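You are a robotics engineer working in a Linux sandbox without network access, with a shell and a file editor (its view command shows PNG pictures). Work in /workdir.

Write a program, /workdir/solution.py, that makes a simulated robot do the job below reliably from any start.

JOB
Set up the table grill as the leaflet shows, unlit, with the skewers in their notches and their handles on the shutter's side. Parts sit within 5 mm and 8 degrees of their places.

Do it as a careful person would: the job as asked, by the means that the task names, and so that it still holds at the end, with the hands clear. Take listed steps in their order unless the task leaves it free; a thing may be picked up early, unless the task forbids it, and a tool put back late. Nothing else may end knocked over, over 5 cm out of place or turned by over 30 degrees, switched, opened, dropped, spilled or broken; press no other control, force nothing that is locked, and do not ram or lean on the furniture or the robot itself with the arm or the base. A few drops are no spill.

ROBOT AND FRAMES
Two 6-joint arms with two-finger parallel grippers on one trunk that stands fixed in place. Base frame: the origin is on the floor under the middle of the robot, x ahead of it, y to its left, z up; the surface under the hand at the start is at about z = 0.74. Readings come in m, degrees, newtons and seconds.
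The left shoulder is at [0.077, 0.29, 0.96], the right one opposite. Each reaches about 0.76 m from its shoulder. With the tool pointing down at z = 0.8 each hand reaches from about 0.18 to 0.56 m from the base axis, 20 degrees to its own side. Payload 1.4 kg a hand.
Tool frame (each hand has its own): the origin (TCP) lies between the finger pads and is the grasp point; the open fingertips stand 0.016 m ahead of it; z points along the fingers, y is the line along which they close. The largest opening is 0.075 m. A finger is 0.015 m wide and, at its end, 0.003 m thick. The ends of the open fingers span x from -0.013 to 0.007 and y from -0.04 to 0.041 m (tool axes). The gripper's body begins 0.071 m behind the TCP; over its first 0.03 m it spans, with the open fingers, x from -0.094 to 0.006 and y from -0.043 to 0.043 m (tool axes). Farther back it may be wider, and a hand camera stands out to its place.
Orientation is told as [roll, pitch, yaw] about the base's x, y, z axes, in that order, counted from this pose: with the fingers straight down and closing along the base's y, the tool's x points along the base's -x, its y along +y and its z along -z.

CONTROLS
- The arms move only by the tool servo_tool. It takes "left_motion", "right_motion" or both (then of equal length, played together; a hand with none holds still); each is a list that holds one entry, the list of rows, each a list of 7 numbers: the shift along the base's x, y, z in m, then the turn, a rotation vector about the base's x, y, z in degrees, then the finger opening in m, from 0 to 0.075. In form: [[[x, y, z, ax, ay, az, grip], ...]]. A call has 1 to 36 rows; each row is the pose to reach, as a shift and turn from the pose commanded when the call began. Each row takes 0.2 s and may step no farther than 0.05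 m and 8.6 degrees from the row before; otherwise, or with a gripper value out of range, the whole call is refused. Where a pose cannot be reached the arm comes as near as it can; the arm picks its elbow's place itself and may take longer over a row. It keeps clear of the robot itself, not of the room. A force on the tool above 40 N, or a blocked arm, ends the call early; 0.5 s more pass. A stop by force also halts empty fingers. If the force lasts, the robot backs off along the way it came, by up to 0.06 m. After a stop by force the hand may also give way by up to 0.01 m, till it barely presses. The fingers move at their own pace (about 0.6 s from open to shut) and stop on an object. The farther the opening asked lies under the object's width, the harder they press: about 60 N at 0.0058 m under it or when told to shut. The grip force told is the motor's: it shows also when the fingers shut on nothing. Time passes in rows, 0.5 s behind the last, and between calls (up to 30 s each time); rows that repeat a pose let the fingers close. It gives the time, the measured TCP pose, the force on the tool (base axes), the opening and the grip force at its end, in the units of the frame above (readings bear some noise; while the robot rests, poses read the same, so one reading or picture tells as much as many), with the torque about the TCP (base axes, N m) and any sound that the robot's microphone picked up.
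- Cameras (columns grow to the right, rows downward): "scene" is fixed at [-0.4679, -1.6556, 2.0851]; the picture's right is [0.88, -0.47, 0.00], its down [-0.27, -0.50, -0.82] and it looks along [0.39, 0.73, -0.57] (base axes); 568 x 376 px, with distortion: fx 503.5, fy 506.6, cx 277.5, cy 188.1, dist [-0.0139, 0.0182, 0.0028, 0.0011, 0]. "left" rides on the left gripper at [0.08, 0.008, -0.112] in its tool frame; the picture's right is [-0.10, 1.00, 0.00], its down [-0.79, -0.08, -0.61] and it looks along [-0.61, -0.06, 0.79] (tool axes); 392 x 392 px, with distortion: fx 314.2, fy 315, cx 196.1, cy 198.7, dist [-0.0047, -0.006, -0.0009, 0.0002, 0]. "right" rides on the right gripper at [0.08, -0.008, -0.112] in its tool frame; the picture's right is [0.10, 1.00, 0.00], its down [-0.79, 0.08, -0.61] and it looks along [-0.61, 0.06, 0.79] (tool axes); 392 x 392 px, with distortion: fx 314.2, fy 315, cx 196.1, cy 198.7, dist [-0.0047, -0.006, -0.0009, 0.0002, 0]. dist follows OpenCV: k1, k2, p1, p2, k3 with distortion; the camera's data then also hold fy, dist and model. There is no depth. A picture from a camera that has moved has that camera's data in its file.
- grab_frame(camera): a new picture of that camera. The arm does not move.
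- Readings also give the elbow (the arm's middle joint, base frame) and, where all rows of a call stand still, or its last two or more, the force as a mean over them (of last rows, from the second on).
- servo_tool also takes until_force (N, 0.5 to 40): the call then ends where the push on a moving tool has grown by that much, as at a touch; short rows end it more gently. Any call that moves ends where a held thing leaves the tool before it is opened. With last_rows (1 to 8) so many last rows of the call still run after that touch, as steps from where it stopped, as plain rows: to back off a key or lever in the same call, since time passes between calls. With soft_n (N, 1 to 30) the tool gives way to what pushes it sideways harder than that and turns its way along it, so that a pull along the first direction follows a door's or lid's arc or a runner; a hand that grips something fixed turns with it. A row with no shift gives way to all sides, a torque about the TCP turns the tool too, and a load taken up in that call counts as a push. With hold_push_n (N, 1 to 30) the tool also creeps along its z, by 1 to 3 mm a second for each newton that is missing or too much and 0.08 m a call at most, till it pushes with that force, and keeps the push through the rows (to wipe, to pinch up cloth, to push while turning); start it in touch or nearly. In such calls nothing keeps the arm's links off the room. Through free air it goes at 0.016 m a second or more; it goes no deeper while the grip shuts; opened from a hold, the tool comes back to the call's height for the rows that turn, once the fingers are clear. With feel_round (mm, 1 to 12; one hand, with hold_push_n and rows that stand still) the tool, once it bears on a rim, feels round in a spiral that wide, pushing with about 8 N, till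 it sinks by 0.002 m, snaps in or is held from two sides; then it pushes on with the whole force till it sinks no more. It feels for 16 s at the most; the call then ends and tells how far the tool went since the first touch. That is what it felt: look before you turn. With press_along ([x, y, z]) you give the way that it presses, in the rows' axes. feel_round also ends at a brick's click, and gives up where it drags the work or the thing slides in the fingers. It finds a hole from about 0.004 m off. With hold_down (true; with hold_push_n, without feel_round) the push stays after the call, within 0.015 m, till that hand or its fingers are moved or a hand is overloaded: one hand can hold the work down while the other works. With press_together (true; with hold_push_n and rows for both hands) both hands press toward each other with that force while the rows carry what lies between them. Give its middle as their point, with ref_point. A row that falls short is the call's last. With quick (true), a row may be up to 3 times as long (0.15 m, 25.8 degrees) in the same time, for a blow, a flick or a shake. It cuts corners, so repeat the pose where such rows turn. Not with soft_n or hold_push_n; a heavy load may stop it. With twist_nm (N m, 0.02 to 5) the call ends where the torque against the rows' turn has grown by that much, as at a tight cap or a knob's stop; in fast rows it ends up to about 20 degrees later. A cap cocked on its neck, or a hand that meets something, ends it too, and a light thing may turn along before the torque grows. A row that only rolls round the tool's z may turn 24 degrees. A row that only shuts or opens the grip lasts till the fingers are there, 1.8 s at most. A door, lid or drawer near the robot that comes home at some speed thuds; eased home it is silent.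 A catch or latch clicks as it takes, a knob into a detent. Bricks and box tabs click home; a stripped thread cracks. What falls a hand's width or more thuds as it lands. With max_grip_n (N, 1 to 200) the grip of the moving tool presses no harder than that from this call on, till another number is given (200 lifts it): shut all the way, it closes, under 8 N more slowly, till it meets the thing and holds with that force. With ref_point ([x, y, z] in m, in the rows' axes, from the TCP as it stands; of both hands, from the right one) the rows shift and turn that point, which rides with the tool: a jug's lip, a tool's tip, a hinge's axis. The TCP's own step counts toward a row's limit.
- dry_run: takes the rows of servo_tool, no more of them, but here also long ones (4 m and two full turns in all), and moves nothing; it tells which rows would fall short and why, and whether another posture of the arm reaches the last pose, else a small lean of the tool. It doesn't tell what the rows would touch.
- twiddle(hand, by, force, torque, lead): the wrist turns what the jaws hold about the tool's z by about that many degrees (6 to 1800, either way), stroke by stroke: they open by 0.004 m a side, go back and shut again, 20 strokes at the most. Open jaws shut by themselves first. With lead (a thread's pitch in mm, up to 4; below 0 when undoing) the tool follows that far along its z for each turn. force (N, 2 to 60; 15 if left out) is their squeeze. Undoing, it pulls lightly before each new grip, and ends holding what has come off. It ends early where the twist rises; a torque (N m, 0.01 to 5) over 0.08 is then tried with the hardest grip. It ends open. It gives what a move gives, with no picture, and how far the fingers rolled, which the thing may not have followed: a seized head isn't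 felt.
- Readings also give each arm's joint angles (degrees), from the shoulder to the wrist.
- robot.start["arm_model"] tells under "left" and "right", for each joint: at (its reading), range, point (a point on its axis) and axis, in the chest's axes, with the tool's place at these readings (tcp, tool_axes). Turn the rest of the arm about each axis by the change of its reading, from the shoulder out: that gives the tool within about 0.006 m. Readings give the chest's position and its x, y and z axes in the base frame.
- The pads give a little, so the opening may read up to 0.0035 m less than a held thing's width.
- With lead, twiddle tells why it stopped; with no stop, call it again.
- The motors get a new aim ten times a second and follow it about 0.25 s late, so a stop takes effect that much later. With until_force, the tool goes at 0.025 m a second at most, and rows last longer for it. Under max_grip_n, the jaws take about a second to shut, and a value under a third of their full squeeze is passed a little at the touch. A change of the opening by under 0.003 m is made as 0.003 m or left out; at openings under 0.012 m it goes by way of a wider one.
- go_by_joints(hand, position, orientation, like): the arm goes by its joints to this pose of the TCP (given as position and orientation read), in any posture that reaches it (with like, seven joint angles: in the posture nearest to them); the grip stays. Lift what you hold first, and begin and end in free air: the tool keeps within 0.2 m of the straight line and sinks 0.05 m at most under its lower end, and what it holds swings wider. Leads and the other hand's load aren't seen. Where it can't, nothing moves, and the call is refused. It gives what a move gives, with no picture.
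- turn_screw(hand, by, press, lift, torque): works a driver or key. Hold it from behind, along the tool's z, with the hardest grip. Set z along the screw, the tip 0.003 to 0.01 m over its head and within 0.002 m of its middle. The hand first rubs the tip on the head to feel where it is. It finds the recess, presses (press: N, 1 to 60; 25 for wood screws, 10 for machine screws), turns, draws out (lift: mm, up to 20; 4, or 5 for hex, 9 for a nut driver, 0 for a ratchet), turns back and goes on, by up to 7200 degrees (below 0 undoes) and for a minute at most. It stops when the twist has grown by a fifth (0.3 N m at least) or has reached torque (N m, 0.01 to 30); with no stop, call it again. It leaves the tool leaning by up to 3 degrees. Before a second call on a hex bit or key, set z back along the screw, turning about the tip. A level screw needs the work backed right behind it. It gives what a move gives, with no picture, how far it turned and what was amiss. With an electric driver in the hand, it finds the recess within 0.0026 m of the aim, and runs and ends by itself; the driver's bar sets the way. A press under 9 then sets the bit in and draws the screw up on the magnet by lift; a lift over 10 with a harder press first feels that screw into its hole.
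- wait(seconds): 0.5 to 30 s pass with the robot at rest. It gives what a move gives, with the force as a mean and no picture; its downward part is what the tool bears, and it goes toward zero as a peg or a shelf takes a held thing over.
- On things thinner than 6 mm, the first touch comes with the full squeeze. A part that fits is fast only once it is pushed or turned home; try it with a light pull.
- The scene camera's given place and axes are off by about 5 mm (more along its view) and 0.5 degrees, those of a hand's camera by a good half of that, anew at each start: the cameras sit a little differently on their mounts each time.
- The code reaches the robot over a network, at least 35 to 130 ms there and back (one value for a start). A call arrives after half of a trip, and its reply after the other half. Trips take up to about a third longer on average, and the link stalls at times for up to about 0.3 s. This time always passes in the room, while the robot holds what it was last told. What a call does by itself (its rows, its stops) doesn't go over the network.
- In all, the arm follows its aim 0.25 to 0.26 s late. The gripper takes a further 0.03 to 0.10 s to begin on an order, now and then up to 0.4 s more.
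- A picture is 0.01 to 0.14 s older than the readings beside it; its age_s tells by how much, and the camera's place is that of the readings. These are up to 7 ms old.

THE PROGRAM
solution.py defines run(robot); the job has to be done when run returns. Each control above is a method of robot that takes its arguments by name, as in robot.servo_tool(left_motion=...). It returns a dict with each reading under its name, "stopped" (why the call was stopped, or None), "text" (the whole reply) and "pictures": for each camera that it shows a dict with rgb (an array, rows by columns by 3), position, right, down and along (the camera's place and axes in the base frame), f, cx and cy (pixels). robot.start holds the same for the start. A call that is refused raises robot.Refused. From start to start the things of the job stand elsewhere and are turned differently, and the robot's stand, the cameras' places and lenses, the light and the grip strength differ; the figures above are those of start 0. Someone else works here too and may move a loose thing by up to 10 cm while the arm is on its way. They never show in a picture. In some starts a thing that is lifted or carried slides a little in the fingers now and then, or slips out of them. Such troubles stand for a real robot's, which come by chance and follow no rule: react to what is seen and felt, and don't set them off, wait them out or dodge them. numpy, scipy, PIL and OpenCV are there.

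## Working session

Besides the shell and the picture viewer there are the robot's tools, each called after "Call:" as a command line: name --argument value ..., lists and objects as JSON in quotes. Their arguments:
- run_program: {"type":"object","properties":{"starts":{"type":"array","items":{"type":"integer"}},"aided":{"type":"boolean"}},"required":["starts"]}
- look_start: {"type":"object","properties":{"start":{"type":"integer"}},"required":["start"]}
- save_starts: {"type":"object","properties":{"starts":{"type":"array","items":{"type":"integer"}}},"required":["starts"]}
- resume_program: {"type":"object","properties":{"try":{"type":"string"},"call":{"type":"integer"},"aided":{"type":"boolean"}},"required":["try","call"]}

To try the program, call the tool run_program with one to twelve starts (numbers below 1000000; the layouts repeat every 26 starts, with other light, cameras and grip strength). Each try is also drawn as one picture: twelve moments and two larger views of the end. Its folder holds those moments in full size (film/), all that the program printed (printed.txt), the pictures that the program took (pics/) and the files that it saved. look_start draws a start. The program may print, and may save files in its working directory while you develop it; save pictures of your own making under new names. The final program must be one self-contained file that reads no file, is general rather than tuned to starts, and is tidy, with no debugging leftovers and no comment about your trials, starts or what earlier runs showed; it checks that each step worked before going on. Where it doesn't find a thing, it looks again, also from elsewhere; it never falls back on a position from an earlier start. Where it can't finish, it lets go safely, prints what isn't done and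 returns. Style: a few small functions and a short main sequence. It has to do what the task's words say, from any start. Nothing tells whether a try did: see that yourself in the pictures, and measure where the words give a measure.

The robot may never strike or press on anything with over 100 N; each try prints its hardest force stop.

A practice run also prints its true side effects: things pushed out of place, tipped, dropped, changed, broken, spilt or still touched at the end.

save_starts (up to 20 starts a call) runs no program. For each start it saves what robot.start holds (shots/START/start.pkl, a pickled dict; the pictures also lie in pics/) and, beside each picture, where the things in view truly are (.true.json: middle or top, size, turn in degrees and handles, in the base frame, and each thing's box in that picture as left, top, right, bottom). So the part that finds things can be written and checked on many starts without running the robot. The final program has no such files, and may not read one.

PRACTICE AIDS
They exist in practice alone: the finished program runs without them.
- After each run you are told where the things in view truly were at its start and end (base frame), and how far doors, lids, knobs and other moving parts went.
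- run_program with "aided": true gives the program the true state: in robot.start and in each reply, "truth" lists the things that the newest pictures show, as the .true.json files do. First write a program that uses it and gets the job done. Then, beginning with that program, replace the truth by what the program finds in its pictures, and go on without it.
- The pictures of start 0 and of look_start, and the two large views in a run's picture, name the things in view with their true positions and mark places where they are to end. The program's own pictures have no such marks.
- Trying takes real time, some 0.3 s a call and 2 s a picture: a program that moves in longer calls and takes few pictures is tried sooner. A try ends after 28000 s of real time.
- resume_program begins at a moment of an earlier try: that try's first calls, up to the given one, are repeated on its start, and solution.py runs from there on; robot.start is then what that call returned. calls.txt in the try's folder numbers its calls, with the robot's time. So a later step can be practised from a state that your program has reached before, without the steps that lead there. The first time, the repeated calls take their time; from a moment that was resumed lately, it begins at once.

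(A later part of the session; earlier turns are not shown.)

```bash
cd /workdir; ls; ls src; wc -l src/*.py *.py; cat build.py; cat ed.py
```

```text
build.py
cam.py
cases
core.py
cs.py
ds.py
e1.py
e2.py
e3.py
ed.py
f1.py
f2.py
g1.py
g2.pkl
g2.py
g3.pkl
g3.py
g4.pkl
g4.py
hs.py
j1.py
j2.py
kin.py
l1.py
l2.py
l3.py
lg.py
lib0.py
ov.py
p1.py
p2.pkl
p2.py
pg.py
pics
plot.py
replay.py
rp.py
runs
sheet.py
shots
solution.py
src
start0
t1.py
t10.py
t11.py
t12.py
t13.py
t14.py
t15.py
t16.py
t2.py
t3.py
t4.py
t5.py
t6.py
t7.py
t8.py
t9.py
truth.py
u1.py
view
x_dbg.py
x_fric.py
x_main.py
x_survey.py
a_geo.py
b_see.py
c_arm.py
d_plan.py
e_find.py
f_bench.py
g_grip.py
h_hand.py
   285 src/a_geo.py
   169 src/b_see.py
   224 src/c_arm.py
    91 src/d_plan.py
    99 src/e_find.py
   150 src/f_bench.py
   123 src/g_grip.py
   245 src/h_hand.py
     5 build.py
    11 cam.py
  1386 core.py
    12 cs.py
    18 ds.py
    41 e1.py
    47 e2.py
    34 e3.py
    10 ed.py
    13 f1.py
    12 f2.py
    18 g1.py
    16 g2.py
    16 g3.py
    16 g4.py
    15 hs.py
    13 j1.py
    17 j2.py
    31 kin.py
    24 l1.py
    12 l2.py
    14 l3.py
     7 lg.py
    70 lib0.py
    13 ov.py
    42 p1.py
    39 p2.py
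   127 pg.py
    12 plot.py
    45 replay.py
    23 rp.py
    17 sheet.py
  1478 solution.py
    22 t1.py
    24 t10.py
     9 t11.py
    15 t12.py
    16 t13.py
    30 t14.py
    10 t15.py
    50 t16.py
     9 t2.py
     9 t3.py
    20 t4.py
    36 t5.py
    11 t6.py
    48 t7.py
    18 t8.py
    20 t9.py
     7 truth.py
    14 u1.py
    93 x_dbg.py
    20 x_fric.py
    20 x_main.py
    60 x_survey.py
  5601 total
import glob,sys
src=''.join(open(f).read() for f in sorted(glob.glob('/workdir/src/[a-y]_*.py')))
open('/workdir/core.py','w').write(src)
if len(sys.argv)>1:
    open('/workdir/solution.py','w').write(src+''.join('\n\n'+open(f).read() for f in sys.argv[1:] if f!='final'))
def sub(f,*pairs):
    f=f if f.startswith('x_') or f.startswith('t') else 'src/'+f
    s=open(f).read()
    for a,b in zip(pairs[::2],pairs[1::2]):
        assert s.count(a)==1,(f,a,s.count(a));s=s.replace(a,b)
    open(f,'w').write(s)
def cut(f,a,b,new):
    f=f if f.startswith('x_') or f.startswith('t') else 'src/'+f
    s=open(f).read();assert s.count(a)==1,(f,a,s.count(a));i=s.index(a);j=s.index(b,i+1) if b else len(s)
    open(f,'w').write(s[:i]+new+s[j:])
```

```bash
cd /workdir; cat src/a_geo.py
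```

```text
"""Sets up the table grill as its leaflet shows.

The hand cameras find every part by fitting its shape to their pictures. The same fits calibrate the arms, so that
grips and placings, which are planned clear of everything around, land within about a millimetre.
Lengths are in metres and angles in radians, except in the tables of measures (millimetres and degrees).
"""
import itertools
from collections import Counter
from functools import cached_property, lru_cache

import cv2
import numpy as np
from numpy.linalg import inv, norm
from scipy.linalg import block_diag
from scipy.ndimage import maximum_filter
from scipy.sparse.csgraph import dijkstra
from scipy.spatial.transform import Rotation
from scipy.special import expit

MM, DEG = 1e-3, np.pi / 180
TABLE = 0.74
OPEN = 0.075
X, Y, Z = 0, 1, 2
RNG = np.random.default_rng(0)


class Trouble(Exception):
    """A step did not work out."""


# ---------------------------------------------------------------- poses (4 x 4, any number of them at once)

def shift(x=0.0, y=0.0, z=0.0):
    place = np.stack(np.broadcast_arrays(x, y, z), -1)
    pose = np.tile(np.eye(4), place.shape[:-1] + (1, 1))
    pose[..., :3, 3] = place
    return pose


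def turn(axis, angle):
    pose = np.tile(np.eye(4), np.shape(angle) + (1, 1))
    i, j = (axis + 1) % 3, (axis + 2) % 3
    pose[..., i, i] = pose[..., j, j] = np.cos(angle)
    pose[..., j, i], pose[..., i, j] = np.sin(angle), -np.sin(angle)
    return pose


def twist(move):
    """The pose made of a shift and a rotation vector."""
    pose = shift(move[..., 0], move[..., 1], move[..., 2])
    pose[..., :3, :3] = Rotation.from_rotvec(move[..., 3:].reshape(-1, 3)).as_matrix().reshape(pose[..., :3, :3].shape)
    return pose


def untwist(pose):
    turns = Rotation.from_matrix(pose[..., :3, :3].reshape(-1, 3, 3)).as_rotvec()
    return np.concatenate([pose[..., :3, 3], turns.reshape(pose[..., :3, 3].shape)], -1)


def apply(pose, points):
    return points @ np.swapaxes(pose[..., :3, :3], -1, -2) + pose[..., None, :3, 3]


def unit(vectors):
    return vectors / (norm(vectors, axis=-1, keepdims=True) + 1e-12)


def six(millimetres, degrees):
    """Three lengths and three angles; one number stands for all three."""
    return np.r_[np.broadcast_to(millimetres, 3) * MM, np.broadcast_to(degrees, 3) * DEG]


def combinations(*choices):
    """One flat array for each list of choices, together holding every combination."""
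    return [grid.ravel() for grid in np.meshgrid(*choices, indexing='ij')]


def between(start, end, step=0.01, angle=3 * DEG):
    """The poses of a straight move, without its start."""
    move = untwist(inv(start) @ end)
    count = int(max(norm(move[:3]) / step, norm(move[3:]) / angle)) + 1
    return start @ twist(np.arange(1, count + 1)[:, None] / count * move)


# ---------------------------------------------------------------- shapes

def box_distance(points, boxes):
    """Signed distance of points (..., 3) from each of the boxes (n, 3, 2)."""
    x, y, z = (np.maximum(boxes[:, i, 0] - points[..., i, None], points[..., i, None] - boxes[:, i, 1]) for i in range(3))
    return np.sqrt(x.clip(0) ** 2 + y.clip(0) ** 2 + z.clip(0) ** 2) + np.minimum(np.maximum(np.maximum(x, y), z), 0)


def box_edges(boxes, step):
    """Points on the outer and inner edges of a union of boxes, the edges' directions, and the ways out of the solid."""
    edges = [np.zeros((3, 0, 3))]
    for box, axis, a, b in itertools.product(boxes, range(3), (0, 1), (0, 1)):
        way, u, v = np.roll(np.eye(3), -axis, 0)
        count = int(np.ptp(box[axis]) / step + 0.5)
        along = box[axis, 0] + np.ptp(box[axis]) * (np.arange(count) + 0.5) / max(count, 1)
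        line = along[:, None] * way + u * box[:, a] + v * box[:, b]
        sides = np.array([u + v, u - v, v - u, -u - v])
        filled = (box_distance(line[:, None] + 0.2 * MM * sides, boxes) < 0).any(-1)
        edges.append(np.stack([line, 0 * line + way, filled @ -sides])[:, filled.sum(1) % 2 == 1])
    return np.concatenate(edges, 1)


def mirrored(boxes, axis):
    """The boxes (x from, x to, y from, y to, z from, z to) and their mirror images."""
    images = np.array(boxes, float).reshape(-1, 3, 2)
    images[:, axis] = -images[:, axis, ::-1]
    return list(boxes) + images.reshape(-1, 6).tolist()


def lump(middle, half, profile, squareness, axis=X):
    """The corners of a rounded body: rings round an axis, scaled as the profile says."""
    angle = np.arange(16) * np.pi / 8
    ring = np.stack([np.cos(angle), np.sin(angle)], 1)
    ring /= norm(ring, squareness, axis=1, keepdims=True)
    points = [(side * along, *(scale * point)) for along, scale in profile for side in (-1, 1) for point in ring]
    return np.roll(points, axis, 1) * half + middle


class Shape:
    """A union of boxes and rounded lumps, given in millimetres."""

    def __init__(self, boxes=(), lumps=(), step=3):
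        self.boxes = np.reshape(boxes, (-1, 3, 2)) * MM
        self.lumps = [np.array(points) * MM for points in lumps]
        self.step = step * MM
        around = np.reshape([np.stack([p.min(0), p.max(0)], 1) for p in self.lumps], (-1, 3, 2))
        self.solids = np.concatenate([self.boxes, around])
        self.cores = np.concatenate([self.boxes, around + np.ptp(around, axis=2)[..., None] * [0.12, -0.12]])
        self.bounds = np.stack([self.solids[..., 0].min(0), self.solids[..., 1].max(0)], 1)
        self.middle, self.size = self.bounds.mean(1), np.ptp(self.bounds, axis=1)
        self.foot = np.array(list(itertools.product(*self.bounds[:2], [0])))

    @cached_property
    def edges(self):
        return box_edges(self.boxes, self.step)

    @cached_property
    def skin(self):
        """Points that stand for the shape in checks for clearance."""
        return np.vstack([box_edges(self.boxes, 5 * MM)[0][::2], *(points[::2] for points in self.lumps)])

    def outline(self, eye):
        """Points on the edges and the lumps' contours as seen from eye, their directions, and how far they may swell."""
        parts = [self.edges * np.reshape((1, 1, 0.35 * MM), (3, 1, 1))]
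        for corners in self.lumps:
            middle = corners.mean(0)
            rays = (corners - eye) @ np.linalg.svd([middle - eye])[2].T
            flat = (rays[:, 1:] / np.abs(rays[:, :1]) * norm(middle - eye)).astype(np.float32)
            ring = cv2.convexHull(flat, returnPoints=False)[:, 0]
            ring = np.r_[ring, ring[0]]
            length = np.r_[0, np.cumsum(norm(np.diff(flat[ring], axis=0), axis=1))]
            along = np.arange(self.step / 2, length[-1], self.step)
            points = np.stack([np.interp(along, length, c) for c in corners[ring].T], 1)
            ways = unit(np.diff(corners[ring], axis=0)[np.searchsorted(length, along) - 1])
            outs = unit(np.cross(ways, points - eye))
            parts.append([points, ways, outs * np.sign(np.sum(outs * (points - middle))) * 0.8 * MM])
        return np.concatenate(parts, 1)


def hidden(points, eye, boxes):
    """Whether a box lies between the eye and each point."""
    way = (eye - points)[..., None, :] + 1e-9
    a, b = (boxes[..., 0] + 1e-4 - points[..., None, :]) / way, (boxes[..., 1] - 1e-4 - points[..., None, :]) / way
    enter, leave = np.minimum(a, b).max(-1), np.maximum(a, b).min(-1)
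    return ((leave > np.maximum(enter, 0.01)) & (enter < 1)).any(-1)


def skewer_shape(piece):
    return Shape([(-70, 66, -2, 2, 8.5, 12.5), (-100, -70, -4.5, 4.5, 8.5, 12.5)],
                 [piece + (x, 0, 10.5) for x in (-23.5, 0, 23.5)], 2.5)


# Each shape stands on z = 0 with its length along x. The grill's shutter side is -y; a skewer's handle is at -x.
SHAPES = {
    'grill': Shape(
        [(-130, 130, -50, 50, 6, 20.5), (-31.9, 31.9, -76.9, -66, 12, 16.6)]
        + mirrored([(-130, 130, 50, 66, 6, 100), (-114, 114, 40, 50, 20.5, 46)], Y)
        + mirrored([(114, 130, -50, 50, 20.5, 86.6), (114, 130, -37.8, 37.8, 86.6, 100), (102, 114, -40, 40, 20.5, 46),
                    (114, 130, 48.2, 50, 86.6, 100), (114, 130, -50, -48.2, 86.6, 100), (84, 96, -66.8, -66, 8, 84),
                    (29.3, 31.9, -76.9, -66, 16.6, 45), (21.1, 29.3, -76.9, -74.4, 16.6, 45)], X), step=4),
    'shutter': Shape([(-28, 28, -3, 3, 0, 45)], step=2),
    'holder': Shape([(-36, 36, -16, 16, 0, 4)] + mirrored([(-36, 36, 4.2, 16, 4, 16)], Y)
                    + mirrored([(29.5, 36, -4.2, 4.2, 4, 16)], X)),
    'pan': Shape([(-100, 100, -38, 38, 0, 2.5), (-18, 18, -2.7, 2.7, 2.5, 24)]
                 + mirrored([(-100, 100, 36, 38, 2.5, 10)], Y) + mirrored([(98, 100, -36, 36, 2.5, 10)], X)),
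    'grate': Shape([(-55, 55, -9.2, 9.2, 0, 5.3), (-15.5, 15.5, -3.6, 3.6, 5.3, 24)]
                   + mirrored([(-55, 55, 40, 48.5, 0, 5.3)], Y)
                   + mirrored([(45.2, 55, -40, 40, 0, 5.3)]
                              + [(x - 4.15, x + 4.15, -40, 40, 0, 5.3) for x in (7.05, 21.15, 35.25)], X)),
    'charcoal': Shape(lumps=[lump((0, 0, 11.5), (42.5, 12.5, 11.5), [(1, .5), (.92, .72), (.7, .94), (.3, 1)], 3)]),
    'rail': Shape([(-130, 130, -4.5, 4.5, 0, 17.5)]
                  + mirrored([(x + 2.6, end - 2.6, -4.5, 4.5, 17.5, 20.5) for x, end in ((0, 44), (44, 88), (88, 132.6))]
                             + [(x + 6, end - 6, -4.5, 4.5, 20.5, 24) for x, end in ((0, 44), (44, 88), (88, 133))], X)),
    'chicken': skewer_shape(lump(0, (12.5, 13.5, 11), [(1, .55), (.75, .88), (.3, 1)], 2.8)),
    'leek': skewer_shape(lump(0, (10.5, 13.5, 10.5), [(1, .93), (.94, 1)], 2, Y)),
    'platter': Shape([(-95, 95, -130, 130, 0, 4)] + mirrored([(-87, 87, 126, 130, 4, 8)], Y)
                     + mirrored([(91, 95, -122, 122, 4, 8)], X), step=6),
    'leaflet': Shape([(-215, 215, 0, 60, -30, 335)], step=6),
    # Where the hands never go, seen from the grill: its work place ends there.
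    'beyond': Shape([(-1400, -480, -900, 900, -100, 900), (410, 900, -280, 400, 0, 35), (450, 900, 150, 400, 0, 350)]),
    # Where things may be that have not been found yet, seen from the grill and from the robot.
    'unsurveyed': Shape([(-900, 900, -300, 400, 0, 60), (-330, 270, 170, 400, 0, 120), (-330, 270, 230, 400, 0, 300)]),
    'unknown': Shape([(150, 900, -900, 900, 700, 850), (520, 900, -900, 900, 700, 1050)]),
    'hand': Shape([(-95, 115, -60, 60, -280, 20)]),
    'trunk': Shape([(-100, 145, -430, 430, 800, 895)]),
    'shoulders': Shape([(-110, -30, -40, 40, 895, 1700)] + mirrored([(10, 115, 250, 350, 895, 1000)], Y)),
}


def clearance(points, radii, obstacles):
    """How far each set of balls (m, n, 3) stays from the table and the obstacles (shape, pose); exact up to 3 cm."""
    radii = np.broadcast_to(radii, points.shape[:-1])
    gap = np.minimum((points[..., Z] - TABLE - radii).min(1), 0.03)
    middles = points.mean(1)
    sizes = (norm(points[:1] - middles[:1, None], axis=2) + radii[:1]).max(initial=0)
    for shape, pose in obstacles:
        back = inv(pose)
        sets = np.flatnonzero(box_distance(apply(back, middles), shape.bounds[None])[:, 0] - sizes < gap.clip(0))
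        local = apply(back, points[sets])
        out = np.abs(local - shape.middle) - shape.size / 2
        out = np.maximum(np.maximum(out[..., X], out[..., Y]), out[..., Z]) - radii[sets]
        rows, balls = np.nonzero(out < gap[sets, None].clip(0))
        np.minimum.at(gap, sets[rows], box_distance(local[rows, balls], shape.solids).min(-1) - radii[rows, balls])
    return gap


# ---------------------------------------------------------------- the arm and its gripper

DOWN = turn(Y, np.pi)  # the tool pointing straight down, its camera on the robot's side
LINKS = [((0, 0, 0), Z), ((0.02, 0, 0), Y), ((0, 0, 0.264), Y), ((-0.06, 0, 0.245), Y), ((0, 0, 0.0739), X),
         ((0, 0, 0), Z)]
FLANGE = shift(0.0441, 0, 0.1663)
LIMITS = np.array([(-135, -70, 37, -86, -75, -116), (135, 116, 165, 86, 75, 116)]) * DEG
TIP = 16 * MM
# Cross-sections of a finger: z, x from, x to, and y from, y to as counted from the pad.
FINGER = np.array([(16, -5, 6, 0, 2.5), (-11, -29, 6, 0.5, 7.5), (-32, -49, 6, 1, 16), (-45, -70, 6, 1.3, 21),
                   (-53, -94, 6, 1.5, 24), (-70, -94, 6, 1.5, 24)]) * MM


def chain(joints):
    """The frames of the six joints and of the tool, seen from the arm's foot."""
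    frames = [np.eye(4)]
    for i, (offset, axis) in enumerate(LINKS):
        frames.append(frames[-1] @ shift(*offset) @ turn(axis, joints[..., i]))
    return frames[1:] + [frames[-1] @ FLANGE]


def solve_joints(tool, least_bend=0.0):
    """The joint angles for tool poses seen from the arm's foot; the elbow keeps the least bend if the arm is too short."""
    upper, fore, bend, link = 0.264, np.hypot(0.06, 0.245), np.arctan2(0.06, 0.245), 0.0739
    wrist = (tool @ inv(FLANGE))[..., :3, 3]
    heading = np.arctan2(wrist[..., Y], wrist[..., X])
    hand = turn(Z, -heading) @ tool
    pitch = np.arctan2(hand[..., X, Z], hand[..., Z, Z]) % (2 * np.pi)
    out = np.hypot(wrist[..., X], wrist[..., Y]) - 0.02 - link * np.sin(pitch)
    up = wrist[..., Z] - link * np.cos(pitch)
    cosine = np.clip((out ** 2 + up ** 2 - upper ** 2 - fore ** 2) / (2 * upper * fore), -1, np.cos(least_bend))
    elbow = np.arccos(cosine)
    shoulder = np.arctan2(out, up) - np.arctan2(fore * np.sin(elbow), upper + fore * cosine)
    return np.stack([heading, shoulder, elbow + bend, pitch - shoulder - elbow - bend,
                     -np.arcsin(hand[..., Y, Z].clip(-1, 1)), np.arctan2(hand[..., Y, X], hand[..., Y, Y])], -1)


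def finger_pieces(width):
    """The corners of the convex pieces of both fingers, those at the tips first."""
    return [np.array([(x, side * (width / 2 + y), z) for z, *spans in FINGER[i:i + 2]
                      for x in spans[:2] for y in spans[2:]]) for i in range(len(FINGER) - 1) for side in (-1, 1)]


@lru_cache(maxsize=None)
def hand_balls():
    """Points that cover the shut gripper and its camera in the tool's frame, how they move as it opens, and radii."""
    balls = []
    for z, side in itertools.product(np.r_[16:-30:-4, -34:-72:-9] * MM, (-1, 1)):
        x0, x1, y0, y1 = (np.interp(-z, -FINGER[:, 0], column) for column in FINGER[:, 1:].T)
        balls += [(x, side * y1, z, side / 2, 0) for x in np.linspace(x0, x1, int((x1 - x0) / 0.018) + 2)]
        balls += [(x, side * y0, z, side / 2, 0) for x in (x0, x1)]
    balls += [(x, y, -0.079, 0, 0.009) for x in np.linspace(-0.086, -0.002, 7) for y in (-0.036, 0, 0.036)]
    balls += [(-0.044, 0, -0.11, 0, 0.035), (-0.044, 0, -0.166, 0, 0.05), (0.087, 0, -0.122, 0, 0.028)]
    balls = np.array(balls + [(x, 0, -0.118, 0, 0.008) for x in (0, 0.02, 0.04, 0.06)])
    return balls[:, :3], balls[:, 3:4] * (0, 1, 0), balls[:, 4]
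```

```bash
cd /workdir; cat src/b_see.py
```

```text
# ---------------------------------------------------------------- pictures

def camera_pose(picture):
    pose = shift(*picture['position'])
    pose[:3, :3] = Rotation.from_matrix(np.array([picture[key] for key in ('right', 'down', 'along')]).T).as_matrix()
    return pose


def project(lens, points):
    """The pixels of points given in the camera's frame."""
    depth = np.maximum(points[..., Z], 1e-3)
    x, y = (points[..., X] / depth).clip(-1.5, 1.5), (points[..., Y] / depth).clip(-1.5, 1.5)
    k1, k2, p1, p2 = lens['dist'][:4]
    r = x * x + y * y
    scale = 1 + k1 * r + k2 * r * r
    return np.stack([lens['cx'] + lens['f'] * (x * scale + 2 * p1 * x * y + p2 * (r + 2 * x * x)),
                     lens['cy'] + lens['fy'] * (y * scale + p1 * (r + 2 * y * y) + 2 * p2 * x * y)], -1)


def lookup(image, pixels):
    """The image's values at the pixels, nought outside."""
    column, row = np.moveaxis(np.rint(pixels).astype(int), -1, 0)
    height, width = image.shape[-2:]
    inside = (column >= 0) & (column < width) & (row >= 0) & (row < height)
    return image[..., row.clip(0, height - 1), column.clip(0, width - 1)] * inside


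def unobstructed(lens, mount, width):
    """Which pixels the hand's own gripper leaves free."""
    free = np.zeros(lens['rgb'].shape[:2], np.uint8)
    free[1:-1, 1:-1] = 1
    body = np.array(list(itertools.product((-0.094, 0.007), (-0.07, 0.07), (-0.064, -0.09))))
    for piece in finger_pieces(width) + [body]:
        cv2.fillConvexPoly(free, cv2.convexHull(np.rint(project(lens, apply(inv(mount), piece))).astype(np.int32)), 0)
    return cv2.erode(free, np.ones((7, 7), np.uint8)) > 0


DARK, PALE, RED, AMBER, GREEN = range(5)


class View:
    """A picture of a hand camera, and the means to fit shapes to it."""

    def __init__(self, picture, free):
        self.picture, self.free = picture, free
        self.tones = cv2.GaussianBlur(np.sqrt(picture['rgb'].astype(np.float32)), (0, 0), 0.7)

    @cached_property
    def edge_maps(self):
        """For three blurs and twelve directions, how much edge there is near each pixel."""
        dx, dy = (cv2.Sobel(self.tones, cv2.CV_32F, *order) / 8 for order in ((1, 0), (0, 1)))
        strongest = (dx * dx + dy * dy).argmax(-1)[..., None]
        dx, dy = (np.take_along_axis(d, strongest, -1)[..., 0] for d in (dx, dy))
        strength, angle = np.minimum(np.hypot(dx, dy), 0.4) * self.free, np.arctan2(dy, dx)
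        sharp = [strength * np.square(np.square(np.square(np.cos(angle - k * np.pi / 12)))) for k in range(12)]
        return [[cv2.GaussianBlur(edges, (0, 0), blur) for edges in sharp] for blur in (4, 2.5, 1.3)]

    @cached_property
    def colours(self):
        """How well each pixel suits each of the COLOURS, judged against the wood of the table."""
        logs = np.log(cv2.GaussianBlur(self.picture['rgb'].astype(np.float32), (0, 0), 0.8) + 4)
        light, warm, green = np.moveaxis(logs @ np.float32([[1 / 3, 1, -0.45], [1 / 3, 0, 1], [1 / 3, -1, -0.55]]), -1, 0)
        wood = self.free * np.exp(-((warm - 0.42) / 0.12) ** 2 - ((green - 0.02) / 0.05) ** 2) + 1e-6
        for _ in range(3):
            warm, green = warm - np.average(warm, weights=wood), green - np.average(green, weights=wood)
            wood = self.free * np.exp(-(warm / 0.09) ** 2 - (green / 0.025) ** 2) + 1e-6
        warm = warm - (cv2.medianBlur(np.uint8(warm.clip(0, 0.3) * 255), 101) / 255) * (warm / 0.1).clip(0, 1)  # shade is warmer
        light = light - np.average(light, weights=wood)
        light = light - cv2.blur(light * wood, (91, 91)) / (cv2.blur(wood, (91, 91)) + 0.01)
        grey, ruddy = expit((-0.17 - warm) / 0.03) * expit((0.04 - green) / 0.02), expit((warm - 0.2) / 0.05)
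        yellow = expit((green - 0.09 * warm + 0.01) / 0.02)
        leek = expit((green - 0.09) / 0.02) * expit((0.2 - warm) / 0.04)
        return np.float32([grey * expit(-light / 0.06), grey * expit(light / 0.06), ruddy * (1 - yellow), ruddy * yellow, leek])

    def nearest_edges(self, pixels, normals, reach):
        """How far along each normal the likeliest edge lies, and whether there is one."""
        steps = np.arange(-reach - 1, reach + 1.1, 0.5)
        across = pixels[:, None] + steps[:, None] * normals[:, None]
        profile = np.mean([cv2.remap(self.tones, (across + k * normals[:, None, ::-1] * (1, -1)).astype(np.float32),
                                     None, cv2.INTER_LINEAR, borderMode=cv2.BORDER_REPLICATE) for k in range(-2, 3)], 0)
        slope = norm(profile[:, 2:] - profile[:, :-2], axis=-1)
        before, here, after, steps = slope[:, :-2], slope[:, 1:-1], slope[:, 2:], steps[2:-2]
        peaks = (here >= before) & (here > after) & (here > 0.2)
        score = peaks * np.minimum(here, 1.5) * np.exp(-(steps / reach) ** 2)
        best = np.arange(len(pixels)), score.argmax(1)
        fine = 0.25 * (before - after)[best] / np.minimum((before - 2 * here + after)[best], -1e-6)
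        return steps[best[1]] + fine.clip(-0.25, 0.25), peaks[best]


class Sight:
    """The outline of a shape in a view. The shape's pose is given in the camera's frame, as are those of the blockers."""

    def __init__(self, view, shape, pose, blockers):
        self.view, self.shape, self.pose, self.blockers = view, shape, pose, blockers
        points, ways, swells = shape.outline(inv(pose)[:3, 3])
        seen = lookup(view.free, project(view.picture, apply(pose, points)))
        for other, place in [(shape, pose), *blockers]:
            local, eye = apply(inv(place) @ pose, points), inv(place)[:3, 3]
            if other is shape or hidden(local[seen], eye, other.bounds[None]).any():
                seen[seen] = ~hidden(local[seen], eye, other.cores)
        self.points, self.swells, rough = points[seen], swells[seen], np.flatnonzero(seen) >= shape.edges.shape[1]
        along = np.diff(project(view.picture, apply(pose, self.points + np.multiply.outer((0, MM), ways[seen]))), axis=0)[0]
        normals, self.weights = unit(along)[:, ::-1] * (-1, 1), np.minimum(norm(along, axis=1), 1) + 1e-9
        # A lump's contour may be some pixels off; points that run in a rare direction have more votes.
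        self.normals = normals * (1 + rough * 0.6 * MM * view.picture['f'] / norm(apply(pose, self.points), axis=1))[:, None]
        rarity = np.sum(normals @ inv(normals.T * self.weights @ normals + 3 * np.eye(2)) * normals, 1)
        self.votes = np.sqrt(self.weights) * (1 + self.weights.sum() * rarity)

    def moved(self, move):
        return Sight(self.view, self.shape, self.pose @ twist(move), self.blockers)

    def scores(self, level, moves):
        """How well the outline lies on blurred edges after each of the twists."""
        marks = np.cumsum(self.votes)
        some = np.searchsorted(marks, np.linspace(0, marks[-1], 120, endpoint=False))
        bins = np.rint(np.arctan2(*self.normals[some].T[::-1]) * 12 / np.pi).astype(int) % 12
        pixels = project(self.view.picture, apply(self.pose @ twist(moves), self.points[some]))
        return sum(lookup(edges, pixels[:, bins == k]).sum(1) for k, edges in enumerate(self.view.edge_maps[level]))

    def misfits(self, poses, swells, reach):
        """For each point: how a step from the first pose and swell to each later one moves it across the outline, how far
        off the nearest edge lies, how far that can be trusted, and its votes."""
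        pixels = project(self.view.picture, apply(poses, self.points + swells[:, None, None] * self.swells))
        offsets, found = self.view.nearest_edges(pixels[0], self.normals, reach)
        steps = np.sum((pixels[1:] - pixels[0]) * self.normals, -1) / np.sum(self.normals ** 2, -1)
        return np.c_[steps.T, offsets, found * self.weights * min(2, 300 / len(found)), self.votes]


def fit(sights, spread):
    """The twist that lays a shape on the pictures, its covariance, and the share of the outline that fits."""
    return max((fine_fit(sights, spread, start) for start in [np.zeros(6), *rough_fits(sights, spread)]),
               key=lambda fit: fit[2] - 0.004 * fit[0] @ inv(spread) @ fit[0])


def rough_fits(sights, spread):
    """A few unlike twists, out of many drawn from the spread (a covariance), that lay the outline on edges."""
    sights, best = [sight for sight in sights if len(sight.points) >= 12], np.zeros((1, 6))
    for level, scale, count in ((1, 1.3, 1500), (1, 0.35, 600), (2, 0.2, 600), (2, 0.1, 600)) * bool(sights):
        tries = np.resize(best, (count, 6)) + scale * RNG.normal(size=(count, 6)) @ np.linalg.cholesky(spread).T
        scores = sum(sight.scores(level, tries) for sight in sights) * (1 - 0.004 * np.sum(tries @ inv(spread) * tries, 1))
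        tries, best = tries[np.argsort(-scores)], []
        pixels = np.hstack([project(s.view.picture, apply(s.pose @ twist(tries), s.shape.foot)) for s in sights])
        while len(tries) and len(best) < 20:
            best.append(tries[0])
            unlike = norm(pixels - pixels[0], axis=2).mean(1) > 4
            tries, pixels = tries[unlike], pixels[unlike]
    return best[:5]


def fine_fit(sights, spread, start):
    move, firmness = np.r_[start, 0], inv(block_diag(spread, 1))
    poses, sights = [sight.pose for sight in sights], [sight.moved(start) for sight in sights]
    for reach in (4, 3, 2, 2, 1.5):
        nudged = move + 1e-5 * np.eye(8, 7, -1)
        rows = [sight.misfits(pose @ twist(nudged[:, :6]), nudged[:, 6], reach)
                for pose, sight in zip(poses, sights) if len(sight.points) >= 12]
        if not rows:
            return np.zeros(6), spread, 0.0
        rows = np.vstack(rows)
        slopes, (offsets, weights, votes), step = rows[:, :7] / 1e-5, rows[:, 7:].T, np.zeros(7)
        for _ in range(5):
            misfit = offsets - slopes @ step
            trust = weights / (1 + (misfit / (0.35 * reach)) ** 2)
            left = inv(slopes.T * trust @ slopes + firmness)
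            step = left @ (slopes.T @ (trust * offsets) - firmness @ move)
        move = move + step
    return move[:6], left[:6, :6], np.average((weights > 0) & (np.abs(misfit) < 1), weights=votes)
```

```bash
cd /workdir; cat src/c_arm.py src/d_plan.py
```

```text
# ---------------------------------------------------------------- what is known, and how well

class Belief:
    """One Kalman filter over all small unknowns: the errors of the arms and cameras and of the things' places."""

    def __init__(self):
        self.values, self.spread = np.zeros(0), np.zeros((0, 0))

    def add(self, doubt):
        slots = slice(len(self.values), len(self.values) + len(doubt))
        self.values, self.spread = np.r_[self.values, 0 * doubt], block_diag(self.spread, np.diag(doubt ** 2))
        return slots

    def fade(self, slots, doubt, keep=0.0):
        """Forgets some unknowns, wholly or in part."""
        self.values[slots] *= keep
        self.spread[slots] *= keep
        self.spread[:, slots] *= keep
        self.spread[slots, slots] += (1 - keep ** 2) * np.diag(doubt ** 2)

    def widen(self, slots, doubt):
        """Allows that some unknowns have changed."""
        self.spread[slots, slots] += np.diag(doubt ** 2)

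    def expect(self, predict, noise):
        """A predicted pose, how its twist depends on the unknowns, and its covariance."""
        pose = predict(self.values)
        slopes = untwist(inv(pose) @ predict(self.values + 1e-6 * np.eye(len(self.values)))).T / 1e-6
        return pose, slopes, slopes @ self.spread @ slopes.T + np.diag(noise ** 2)

    def learn(self, predict, noise, seen, left):
        """Takes in that a picture moved the predicted pose to seen and cut its covariance down to left."""
        before = self.values
        _, slopes, spread = self.expect(predict, noise)
        gain = self.spread @ slopes.T @ inv(spread)
        for _ in range(3):
            surprise = untwist(inv(predict(self.values)) @ seen) + slopes @ (self.values - before)
            self.values = before + gain @ surprise
        self.spread = self.spread - gain @ (spread - left) @ gain.T
        self.spread = (self.spread + self.spread.T) / 2


BELIEF = Belief()


class Frame:
    """A pose known roughly: a base pose, on a carrier if there is one, times a small unknown twist."""

    def __init__(self, base, doubt, carrier=None):
        self.slots, self.base, self.carrier = BELIEF.add(doubt), base, carrier

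    def put(self, base, doubt, carrier=None):
        self.base, self.carrier = base, carrier
        BELIEF.fade(self.slots, doubt)

    def loosen(self, doubt):
        """Keeps the pose but allows that it has changed."""
        self.put(self.base @ twist(BELIEF.values[self.slots]), doubt, self.carrier)

    def pose_for(self, values):
        own = self.base @ twist(values[..., self.slots])
        return own if self.carrier is None else self.carrier.pose_for(values) @ own

    @property
    def pose(self):
        return self.pose_for(BELIEF.values)


class Thing(Frame):
    def __init__(self, kind, base, doubt, carrier=None):
        super().__init__(base, doubt, carrier)
        self.kind, self.shape = kind, SHAPES[kind]

    @property
    def middle(self):
        return apply(self.pose, self.shape.middle[None])[0]


# ---------------------------------------------------------------- driving an arm

DRIFT = six(0.8, 0.2)  # the part of the tool's error that changes from place to place
LEAST_BEND = 20 * DEG  # a straighter elbow makes the force reading run wild


class Arm:
    """One arm with its camera. Joint angles are those read; poses are the true ones as far as known."""

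    def __init__(self, robot, side):
        self.robot, self.side, self.sign = robot, side, 1 if side == 'left' else -1
        self.foot = Frame(shift(0.06, 0.3 * self.sign, 0.96), six(5, 0.7))
        self.offsets, self.sag = BELIEF.add(np.array([1, 1.5, 1.5, 3, 3, 3]) * DEG), BELIEF.add(np.ones(3) * DEG)
        self.drift = BELIEF.add(DRIFT)
        self.joints, self.aim, self.grip, self.held = np.zeros(6), None, OPEN, None
        self.note(robot.start)
        self.lens = robot.start['pictures'][side]
        self.camera = Frame(inv(self.reading) @ camera_pose(self.lens), six(3, 0.4), self)

    def note(self, reply):
        self.reading = shift(*reply[self.side + '_position']) @ DOWN
        tilt = Rotation.from_euler('xyz', reply[self.side + '_orientation'], degrees=True)
        self.reading[:3, :3] = tilt.as_matrix() @ self.reading[:3, :3]
        joints = solve_joints(inv(self.foot.base) @ self.reading)
        BELIEF.fade(self.drift, DRIFT, 0.97 * np.exp(-norm(joints - self.joints) / 1.5))
        self.joints, self.width = joints, reply[self.side + '_gripper_width']
        self.force = np.array(reply[self.side + '_force'])

    def joint_errors(self, values, joints):
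        lever = np.sin(np.cumsum(joints[..., 1:4], -1)) * (0.5, 0.5, 0.3)
        lever = np.cumsum(lever[..., ::-1], -1)[..., ::-1] - (0.7, 0.4, 0)
        return values[..., self.offsets] + (values[..., self.sag] * lever) @ np.eye(6)[1:4]

    def pose_for(self, values, joints=None):
        joints = self.joints if joints is None else joints
        tool = chain(joints + self.joint_errors(values, joints))[-1]
        return self.foot.pose_for(values) @ tool @ twist(values[..., self.drift])

    @property
    def pose(self):
        return self.pose_for(BELIEF.values)

    def joints_for(self, tools):
        tools = inv(self.foot.pose) @ tools @ inv(twist(BELIEF.values[self.drift]))
        true = solve_joints(tools, LEAST_BEND + BELIEF.values[self.offsets][2])
        return true - self.joint_errors(BELIEF.values, true - self.joint_errors(BELIEF.values, true))

    def slack(self, tools):
        """How far the joints stay within their limits at these poses; below zero the arm cannot get there."""
        joints = self.joints_for(tools)
        return np.minimum(joints - LIMITS[0], LIMITS[1] - joints).min(-1)

    def play(self, path, pace=1.0, touch=False):
        """Follows a path of joint angles; pace 1 is the fastest.

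        Counting from the reading makes up for the arm's lag. After a touch it counts from the aim, lest force builds up.
        """
        path, self.aim = np.vstack([self.joints if self.aim is None else self.aim, path]), None
        path = np.vstack([path[:1], *(np.linspace(a, b, int(norm(b - a) / 0.02) + 2)[1:] for a, b in zip(path, path[1:]))])
        poses = self.foot.base @ chain(path)[-1]
        steps = untwist(inv(poses[:-1]) @ poses[1:])
        effort = np.maximum(norm(steps[:, :3], axis=1) / 0.04, norm(steps[:, 3:], axis=1) / (7 * DEG))
        effort = np.r_[0, np.cumsum(effort)] / pace
        marks = np.linspace(0, effort[-1], int(effort[-1]) + 2)
        rows = self.foot.base @ chain(np.stack([np.interp(marks, effort, angles) for angles in path.T], 1))[-1]
        for first in range(0, len(rows) - 1, 36):
            self.send(rows[first], rows[first + 1:first + 37])
        self.aim = path[-1] if touch else None

    def send(self, start, poses, **options):
        turns = Rotation.from_matrix(poses[:, :3, :3] @ start[:3, :3].T).as_rotvec(degrees=True)
        rows = np.c_[poses[:, :3, 3] - start[:3, 3], turns, np.full(len(poses), self.grip)]
        reply = self.robot.servo_tool(**{self.side + '_motion': [rows.tolist()]}, **options)
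        self.note(reply)
        if reply['stopped']:
            raise Trouble(reply['stopped'])

    def move(self, *tools, pace=0.4, touch=False):
        """Straight moves from pose to pose; it tells by how far the tool fell short of the last."""
        self.play(self.joints_for(np.vstack([between(*leg) for leg in zip((self.pose, *tools), tools)])), pace, touch)
        return norm((self.pose - tools[-1])[:3, 3])

    def set_grip(self, width, **options):
        self.grip = float(np.clip(width, 0, OPEN))
        self.send(np.eye(4), np.eye(4)[None], **options)

    def look(self):
        picture = self.robot.grab_frame(camera=self.side)['pictures'][self.side]
        return Shot(self, picture, unobstructed(picture, inv(self.pose) @ self.camera.pose, self.width))

    def find_fingertips(self, picture):
        """Tells where the camera truly sits from where it sees the fingers."""
        tips = Thing('hand', np.eye(4), six(0.1, 0.05), self)
        tips.shape = Shape(lumps=[piece / MM for piece in finger_pieces(self.width)[:2]], step=1)
        Shot(self, picture, np.ones(picture['rgb'].shape[:2], bool)).locate(tips)


class Shot(View):
    """A view together with the arm's posture when it was taken."""

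    def __init__(self, arm, picture, free):
        super().__init__(picture, free)
        self.arm, self.joints = arm, arm.joints

    def eye_for(self, values):
        camera = self.arm.camera
        return self.arm.pose_for(values, self.joints) @ camera.base @ twist(values[..., camera.slots])

    @property
    def eye(self):
        return self.eye_for(BELIEF.values)

    def guess(self, shape, pose, doubt, others=()):
        """The share of a shape's outline that can be laid on edges near a pose, and where; nothing is learnt from it."""
        back = inv(self.eye)
        move, _, share = self.fit(shape, back @ pose, np.diag(doubt ** 2), [(o.shape, back @ o.pose) for o in others])
        return share, pose @ twist(move)

    def locate(self, thing, others=(), least=0.5, leeways=(), start=None):
        """The share of a thing's outline that can be laid on edges; if that is enough, the belief learns from it.

        The thing is taken to have moved by one of the leeways only if that fits clearly better.
        """
        def predict(values):
            return inv(self.eye_for(values)) @ thing.pose_for(values)
        noise, back, leeways = six(0.3, 0.1), inv(self.eye), (np.zeros(6), *leeways)
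        pose, _, spread = BELIEF.expect(predict, noise)
        blockers = [(other.shape, back @ other.pose) for other in others if other is not thing]
        if start is None:
            fits = [self.fit(thing.shape, pose, spread + np.diag(leeway ** 2), blockers) for leeway in leeways]
        else:
            fits = [self.fine_fit(thing.shape, pose, spread, blockers, untwist(inv(thing.pose) @ start))]
        best = np.argmax([share - 0.07 * rank for rank, (_, _, share) in enumerate(fits)])
        move, left, share = fits[best]
        if share >= least:
            BELIEF.widen(thing.slots, leeways[best])
            BELIEF.learn(predict, noise, pose @ twist(move), left)
        return share

    def sees(self, thing, others=()):
        """How many points of a thing's outline are in sight."""
        back = inv(self.eye)
        blockers = [(other.shape, back @ other.pose) for other in others if other is not thing]
        return len(self.visible(thing.shape, back @ thing.pose, blockers)[0])


# ---------------------------------------------------------------- finding a way

def hand_room(tools, widths, obstacles):
    """The clearance of the gripper at these poses and openings."""
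    points, spreading, radii = hand_balls()
    return clearance(apply(tools, points + spreading * np.reshape(widths, (-1, 1, 1))), radii, obstacles)


def arm_room(arm, joints, obstacles):
    """The clearance of the gripper and of what it holds at these joint angles."""
    tools = arm.pose_for(BELIEF.values, joints)
    room = hand_room(tools, max(arm.width, arm.grip), obstacles)
    if arm.held:
        load = tools @ inv(arm.pose) @ arm.held.pose
        room = np.minimum(room, clearance(apply(load, arm.held.shape.skin), 0.0, obstacles))
    return room


def route(arm, goal, obstacles):
    """Joint angles that lead to the goal, well clear of everything but near both ends."""
    ends = np.array([arm.joints, goal])
    tools, end_room = arm.pose_for(BELIEF.values, ends), arm_room(arm, ends, obstacles)
    exits = arm.joints_for(np.vstack([shift(z=up) @ tools @ shift(z=-back) for up in (0, 0.03, 0.07, 0.12)
                                      for back in (0, 0.03, 0.07)][1:]))
    for caution in (1, 0.7, 0.5, 0.3):
        def free(joints):
            away = norm(arm.pose_for(BELIEF.values, joints)[:, None, :3, 3] - tools[:, :3, 3], axis=-1)
            need = np.minimum((end_room - 0.3 * end_room.clip(0) - MM + 0.25 * caution * away).min(1), 0.025 * caution)
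            return arm_room(arm, joints, obstacles) >= need
        nodes = ends[0] + RNG.uniform(-0.4, 1.4, (500, 1)).clip(0, 1) * (ends[1] - ends[0])
        nodes += RNG.uniform(0.03, 0.5, (500, 1)) * (RNG.normal(size=(500, 6)) * (0.6, 0.8, 1, 1, 1, 1) - np.eye(6)[1])
        nodes = np.vstack([exits, nodes]).clip(*LIMITS)
        way = shortest_way(np.vstack([ends, nodes[free(nodes)]]), free)
        if way is not None:
            return way
    raise Trouble('no free way for the %s arm' % arm.side)


def shortest_way(nodes, free):
    """The shortest chain of free straight moves from the first node to the second, if there is one."""
    costs = norm((nodes[:, None] - nodes) * (1, 1, 0.8, 0.5, 0.5, 0.3), axis=-1) + 0.1
    checked = set()
    for _ in range(300):
        before, way = dijkstra(costs, indices=1, return_predecessors=True)[1], [0]
        while before[way[-1]] >= 0:
            way.append(before[way[-1]])
        if way[-1] != 1:
            return None
        for a, b in set(zip(way, way[1:])) - checked:
            if not free(np.linspace(nodes[a], nodes[b], int(costs[a, b] / 0.025) + 2)[1:-1]).all():
                costs[a, b] = costs[b, a] = 0
                break
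            checked.add((a, b))
        else:
            return nodes[way[1:]]


def viewpoints(targets, near, far):
    """Many chance poses of the tool from which its camera looks at one of the targets, past the fingers."""
    targets = targets[RNG.integers(len(targets), size=4000)]
    yaw, tilt, lean = RNG.uniform((-110, -20, -25), (110, 40, 25), (len(targets), 3)).T * DEG
    spot = (0.08, 0, -0.112) + RNG.uniform(near, far, (len(targets), 1)) * (-np.sin(21 * DEG), 0, np.cos(21 * DEG))
    return shift(*targets.T) @ turn(Z, yaw) @ turn(Y, -tilt) @ turn(X, lean) @ DOWN @ shift(*-spot.T)


def in_sight(arm, tools, points, screens):
    """How large each point's surroundings would show from each pose of the tool; nought if behind a screen."""
    mount = inv(arm.pose) @ arm.camera.pose
    eyes, free = tools @ mount, unobstructed(arm.lens, mount, max(arm.width, arm.grip))
    local = apply(inv(eyes), points)
    seen = lookup(free, project(arm.lens, local)) & (local[..., Z] > 0)
    load = [(arm.held.shape.cores, tools @ inv(arm.pose) @ arm.held.pose)] if arm.held else []
    for boxes, pose in screens + load:
        back, (rows, columns) = np.broadcast_to(inv(pose), tools.shape), np.nonzero(seen)
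        seen[rows, columns] = ~hidden(apply(back, points)[rows, columns], (back @ eyes)[rows, :3, 3], boxes)
    return seen * 0.3 * (eyes[:, None, Z, 3] - points[:, Z]) / np.sum(local ** 2, -1)


def precision(arm, tools, thing, screens):
    """How well a shot from each pose of the tool would pin down a thing's pose, from nought to one."""
    points, ways, _ = thing.shape.outline((inv(thing.pose) @ shift(*thing.middle + (0, 0, 1)))[:3, 3])
    some = RNG.permutation(len(points))[:150]
    points, ways = apply(thing.pose, points[some]), ways[some] @ thing.pose[:3, :3].T
    sizes = in_sight(arm, tools, points, screens + [(thing.shape.cores, thing.pose)]).clip(0, 1.4)
    rays = points - (tools @ inv(arm.pose) @ arm.camera.pose)[:, None, :3, 3]
    normals = np.cross(rays, ways) * (sizes / norm(rays, axis=-1))[..., None]
    slopes = np.concatenate([normals, np.cross(points - thing.middle, normals) / 0.05], -1)
    spread = inv(0.4 * np.swapaxes(slopes, 1, 2) @ slopes + 0.04 * np.eye(6))
    return (1 + np.trace(spread, axis1=1, axis2=2)) ** -0.5 * sizes.any(1)
```

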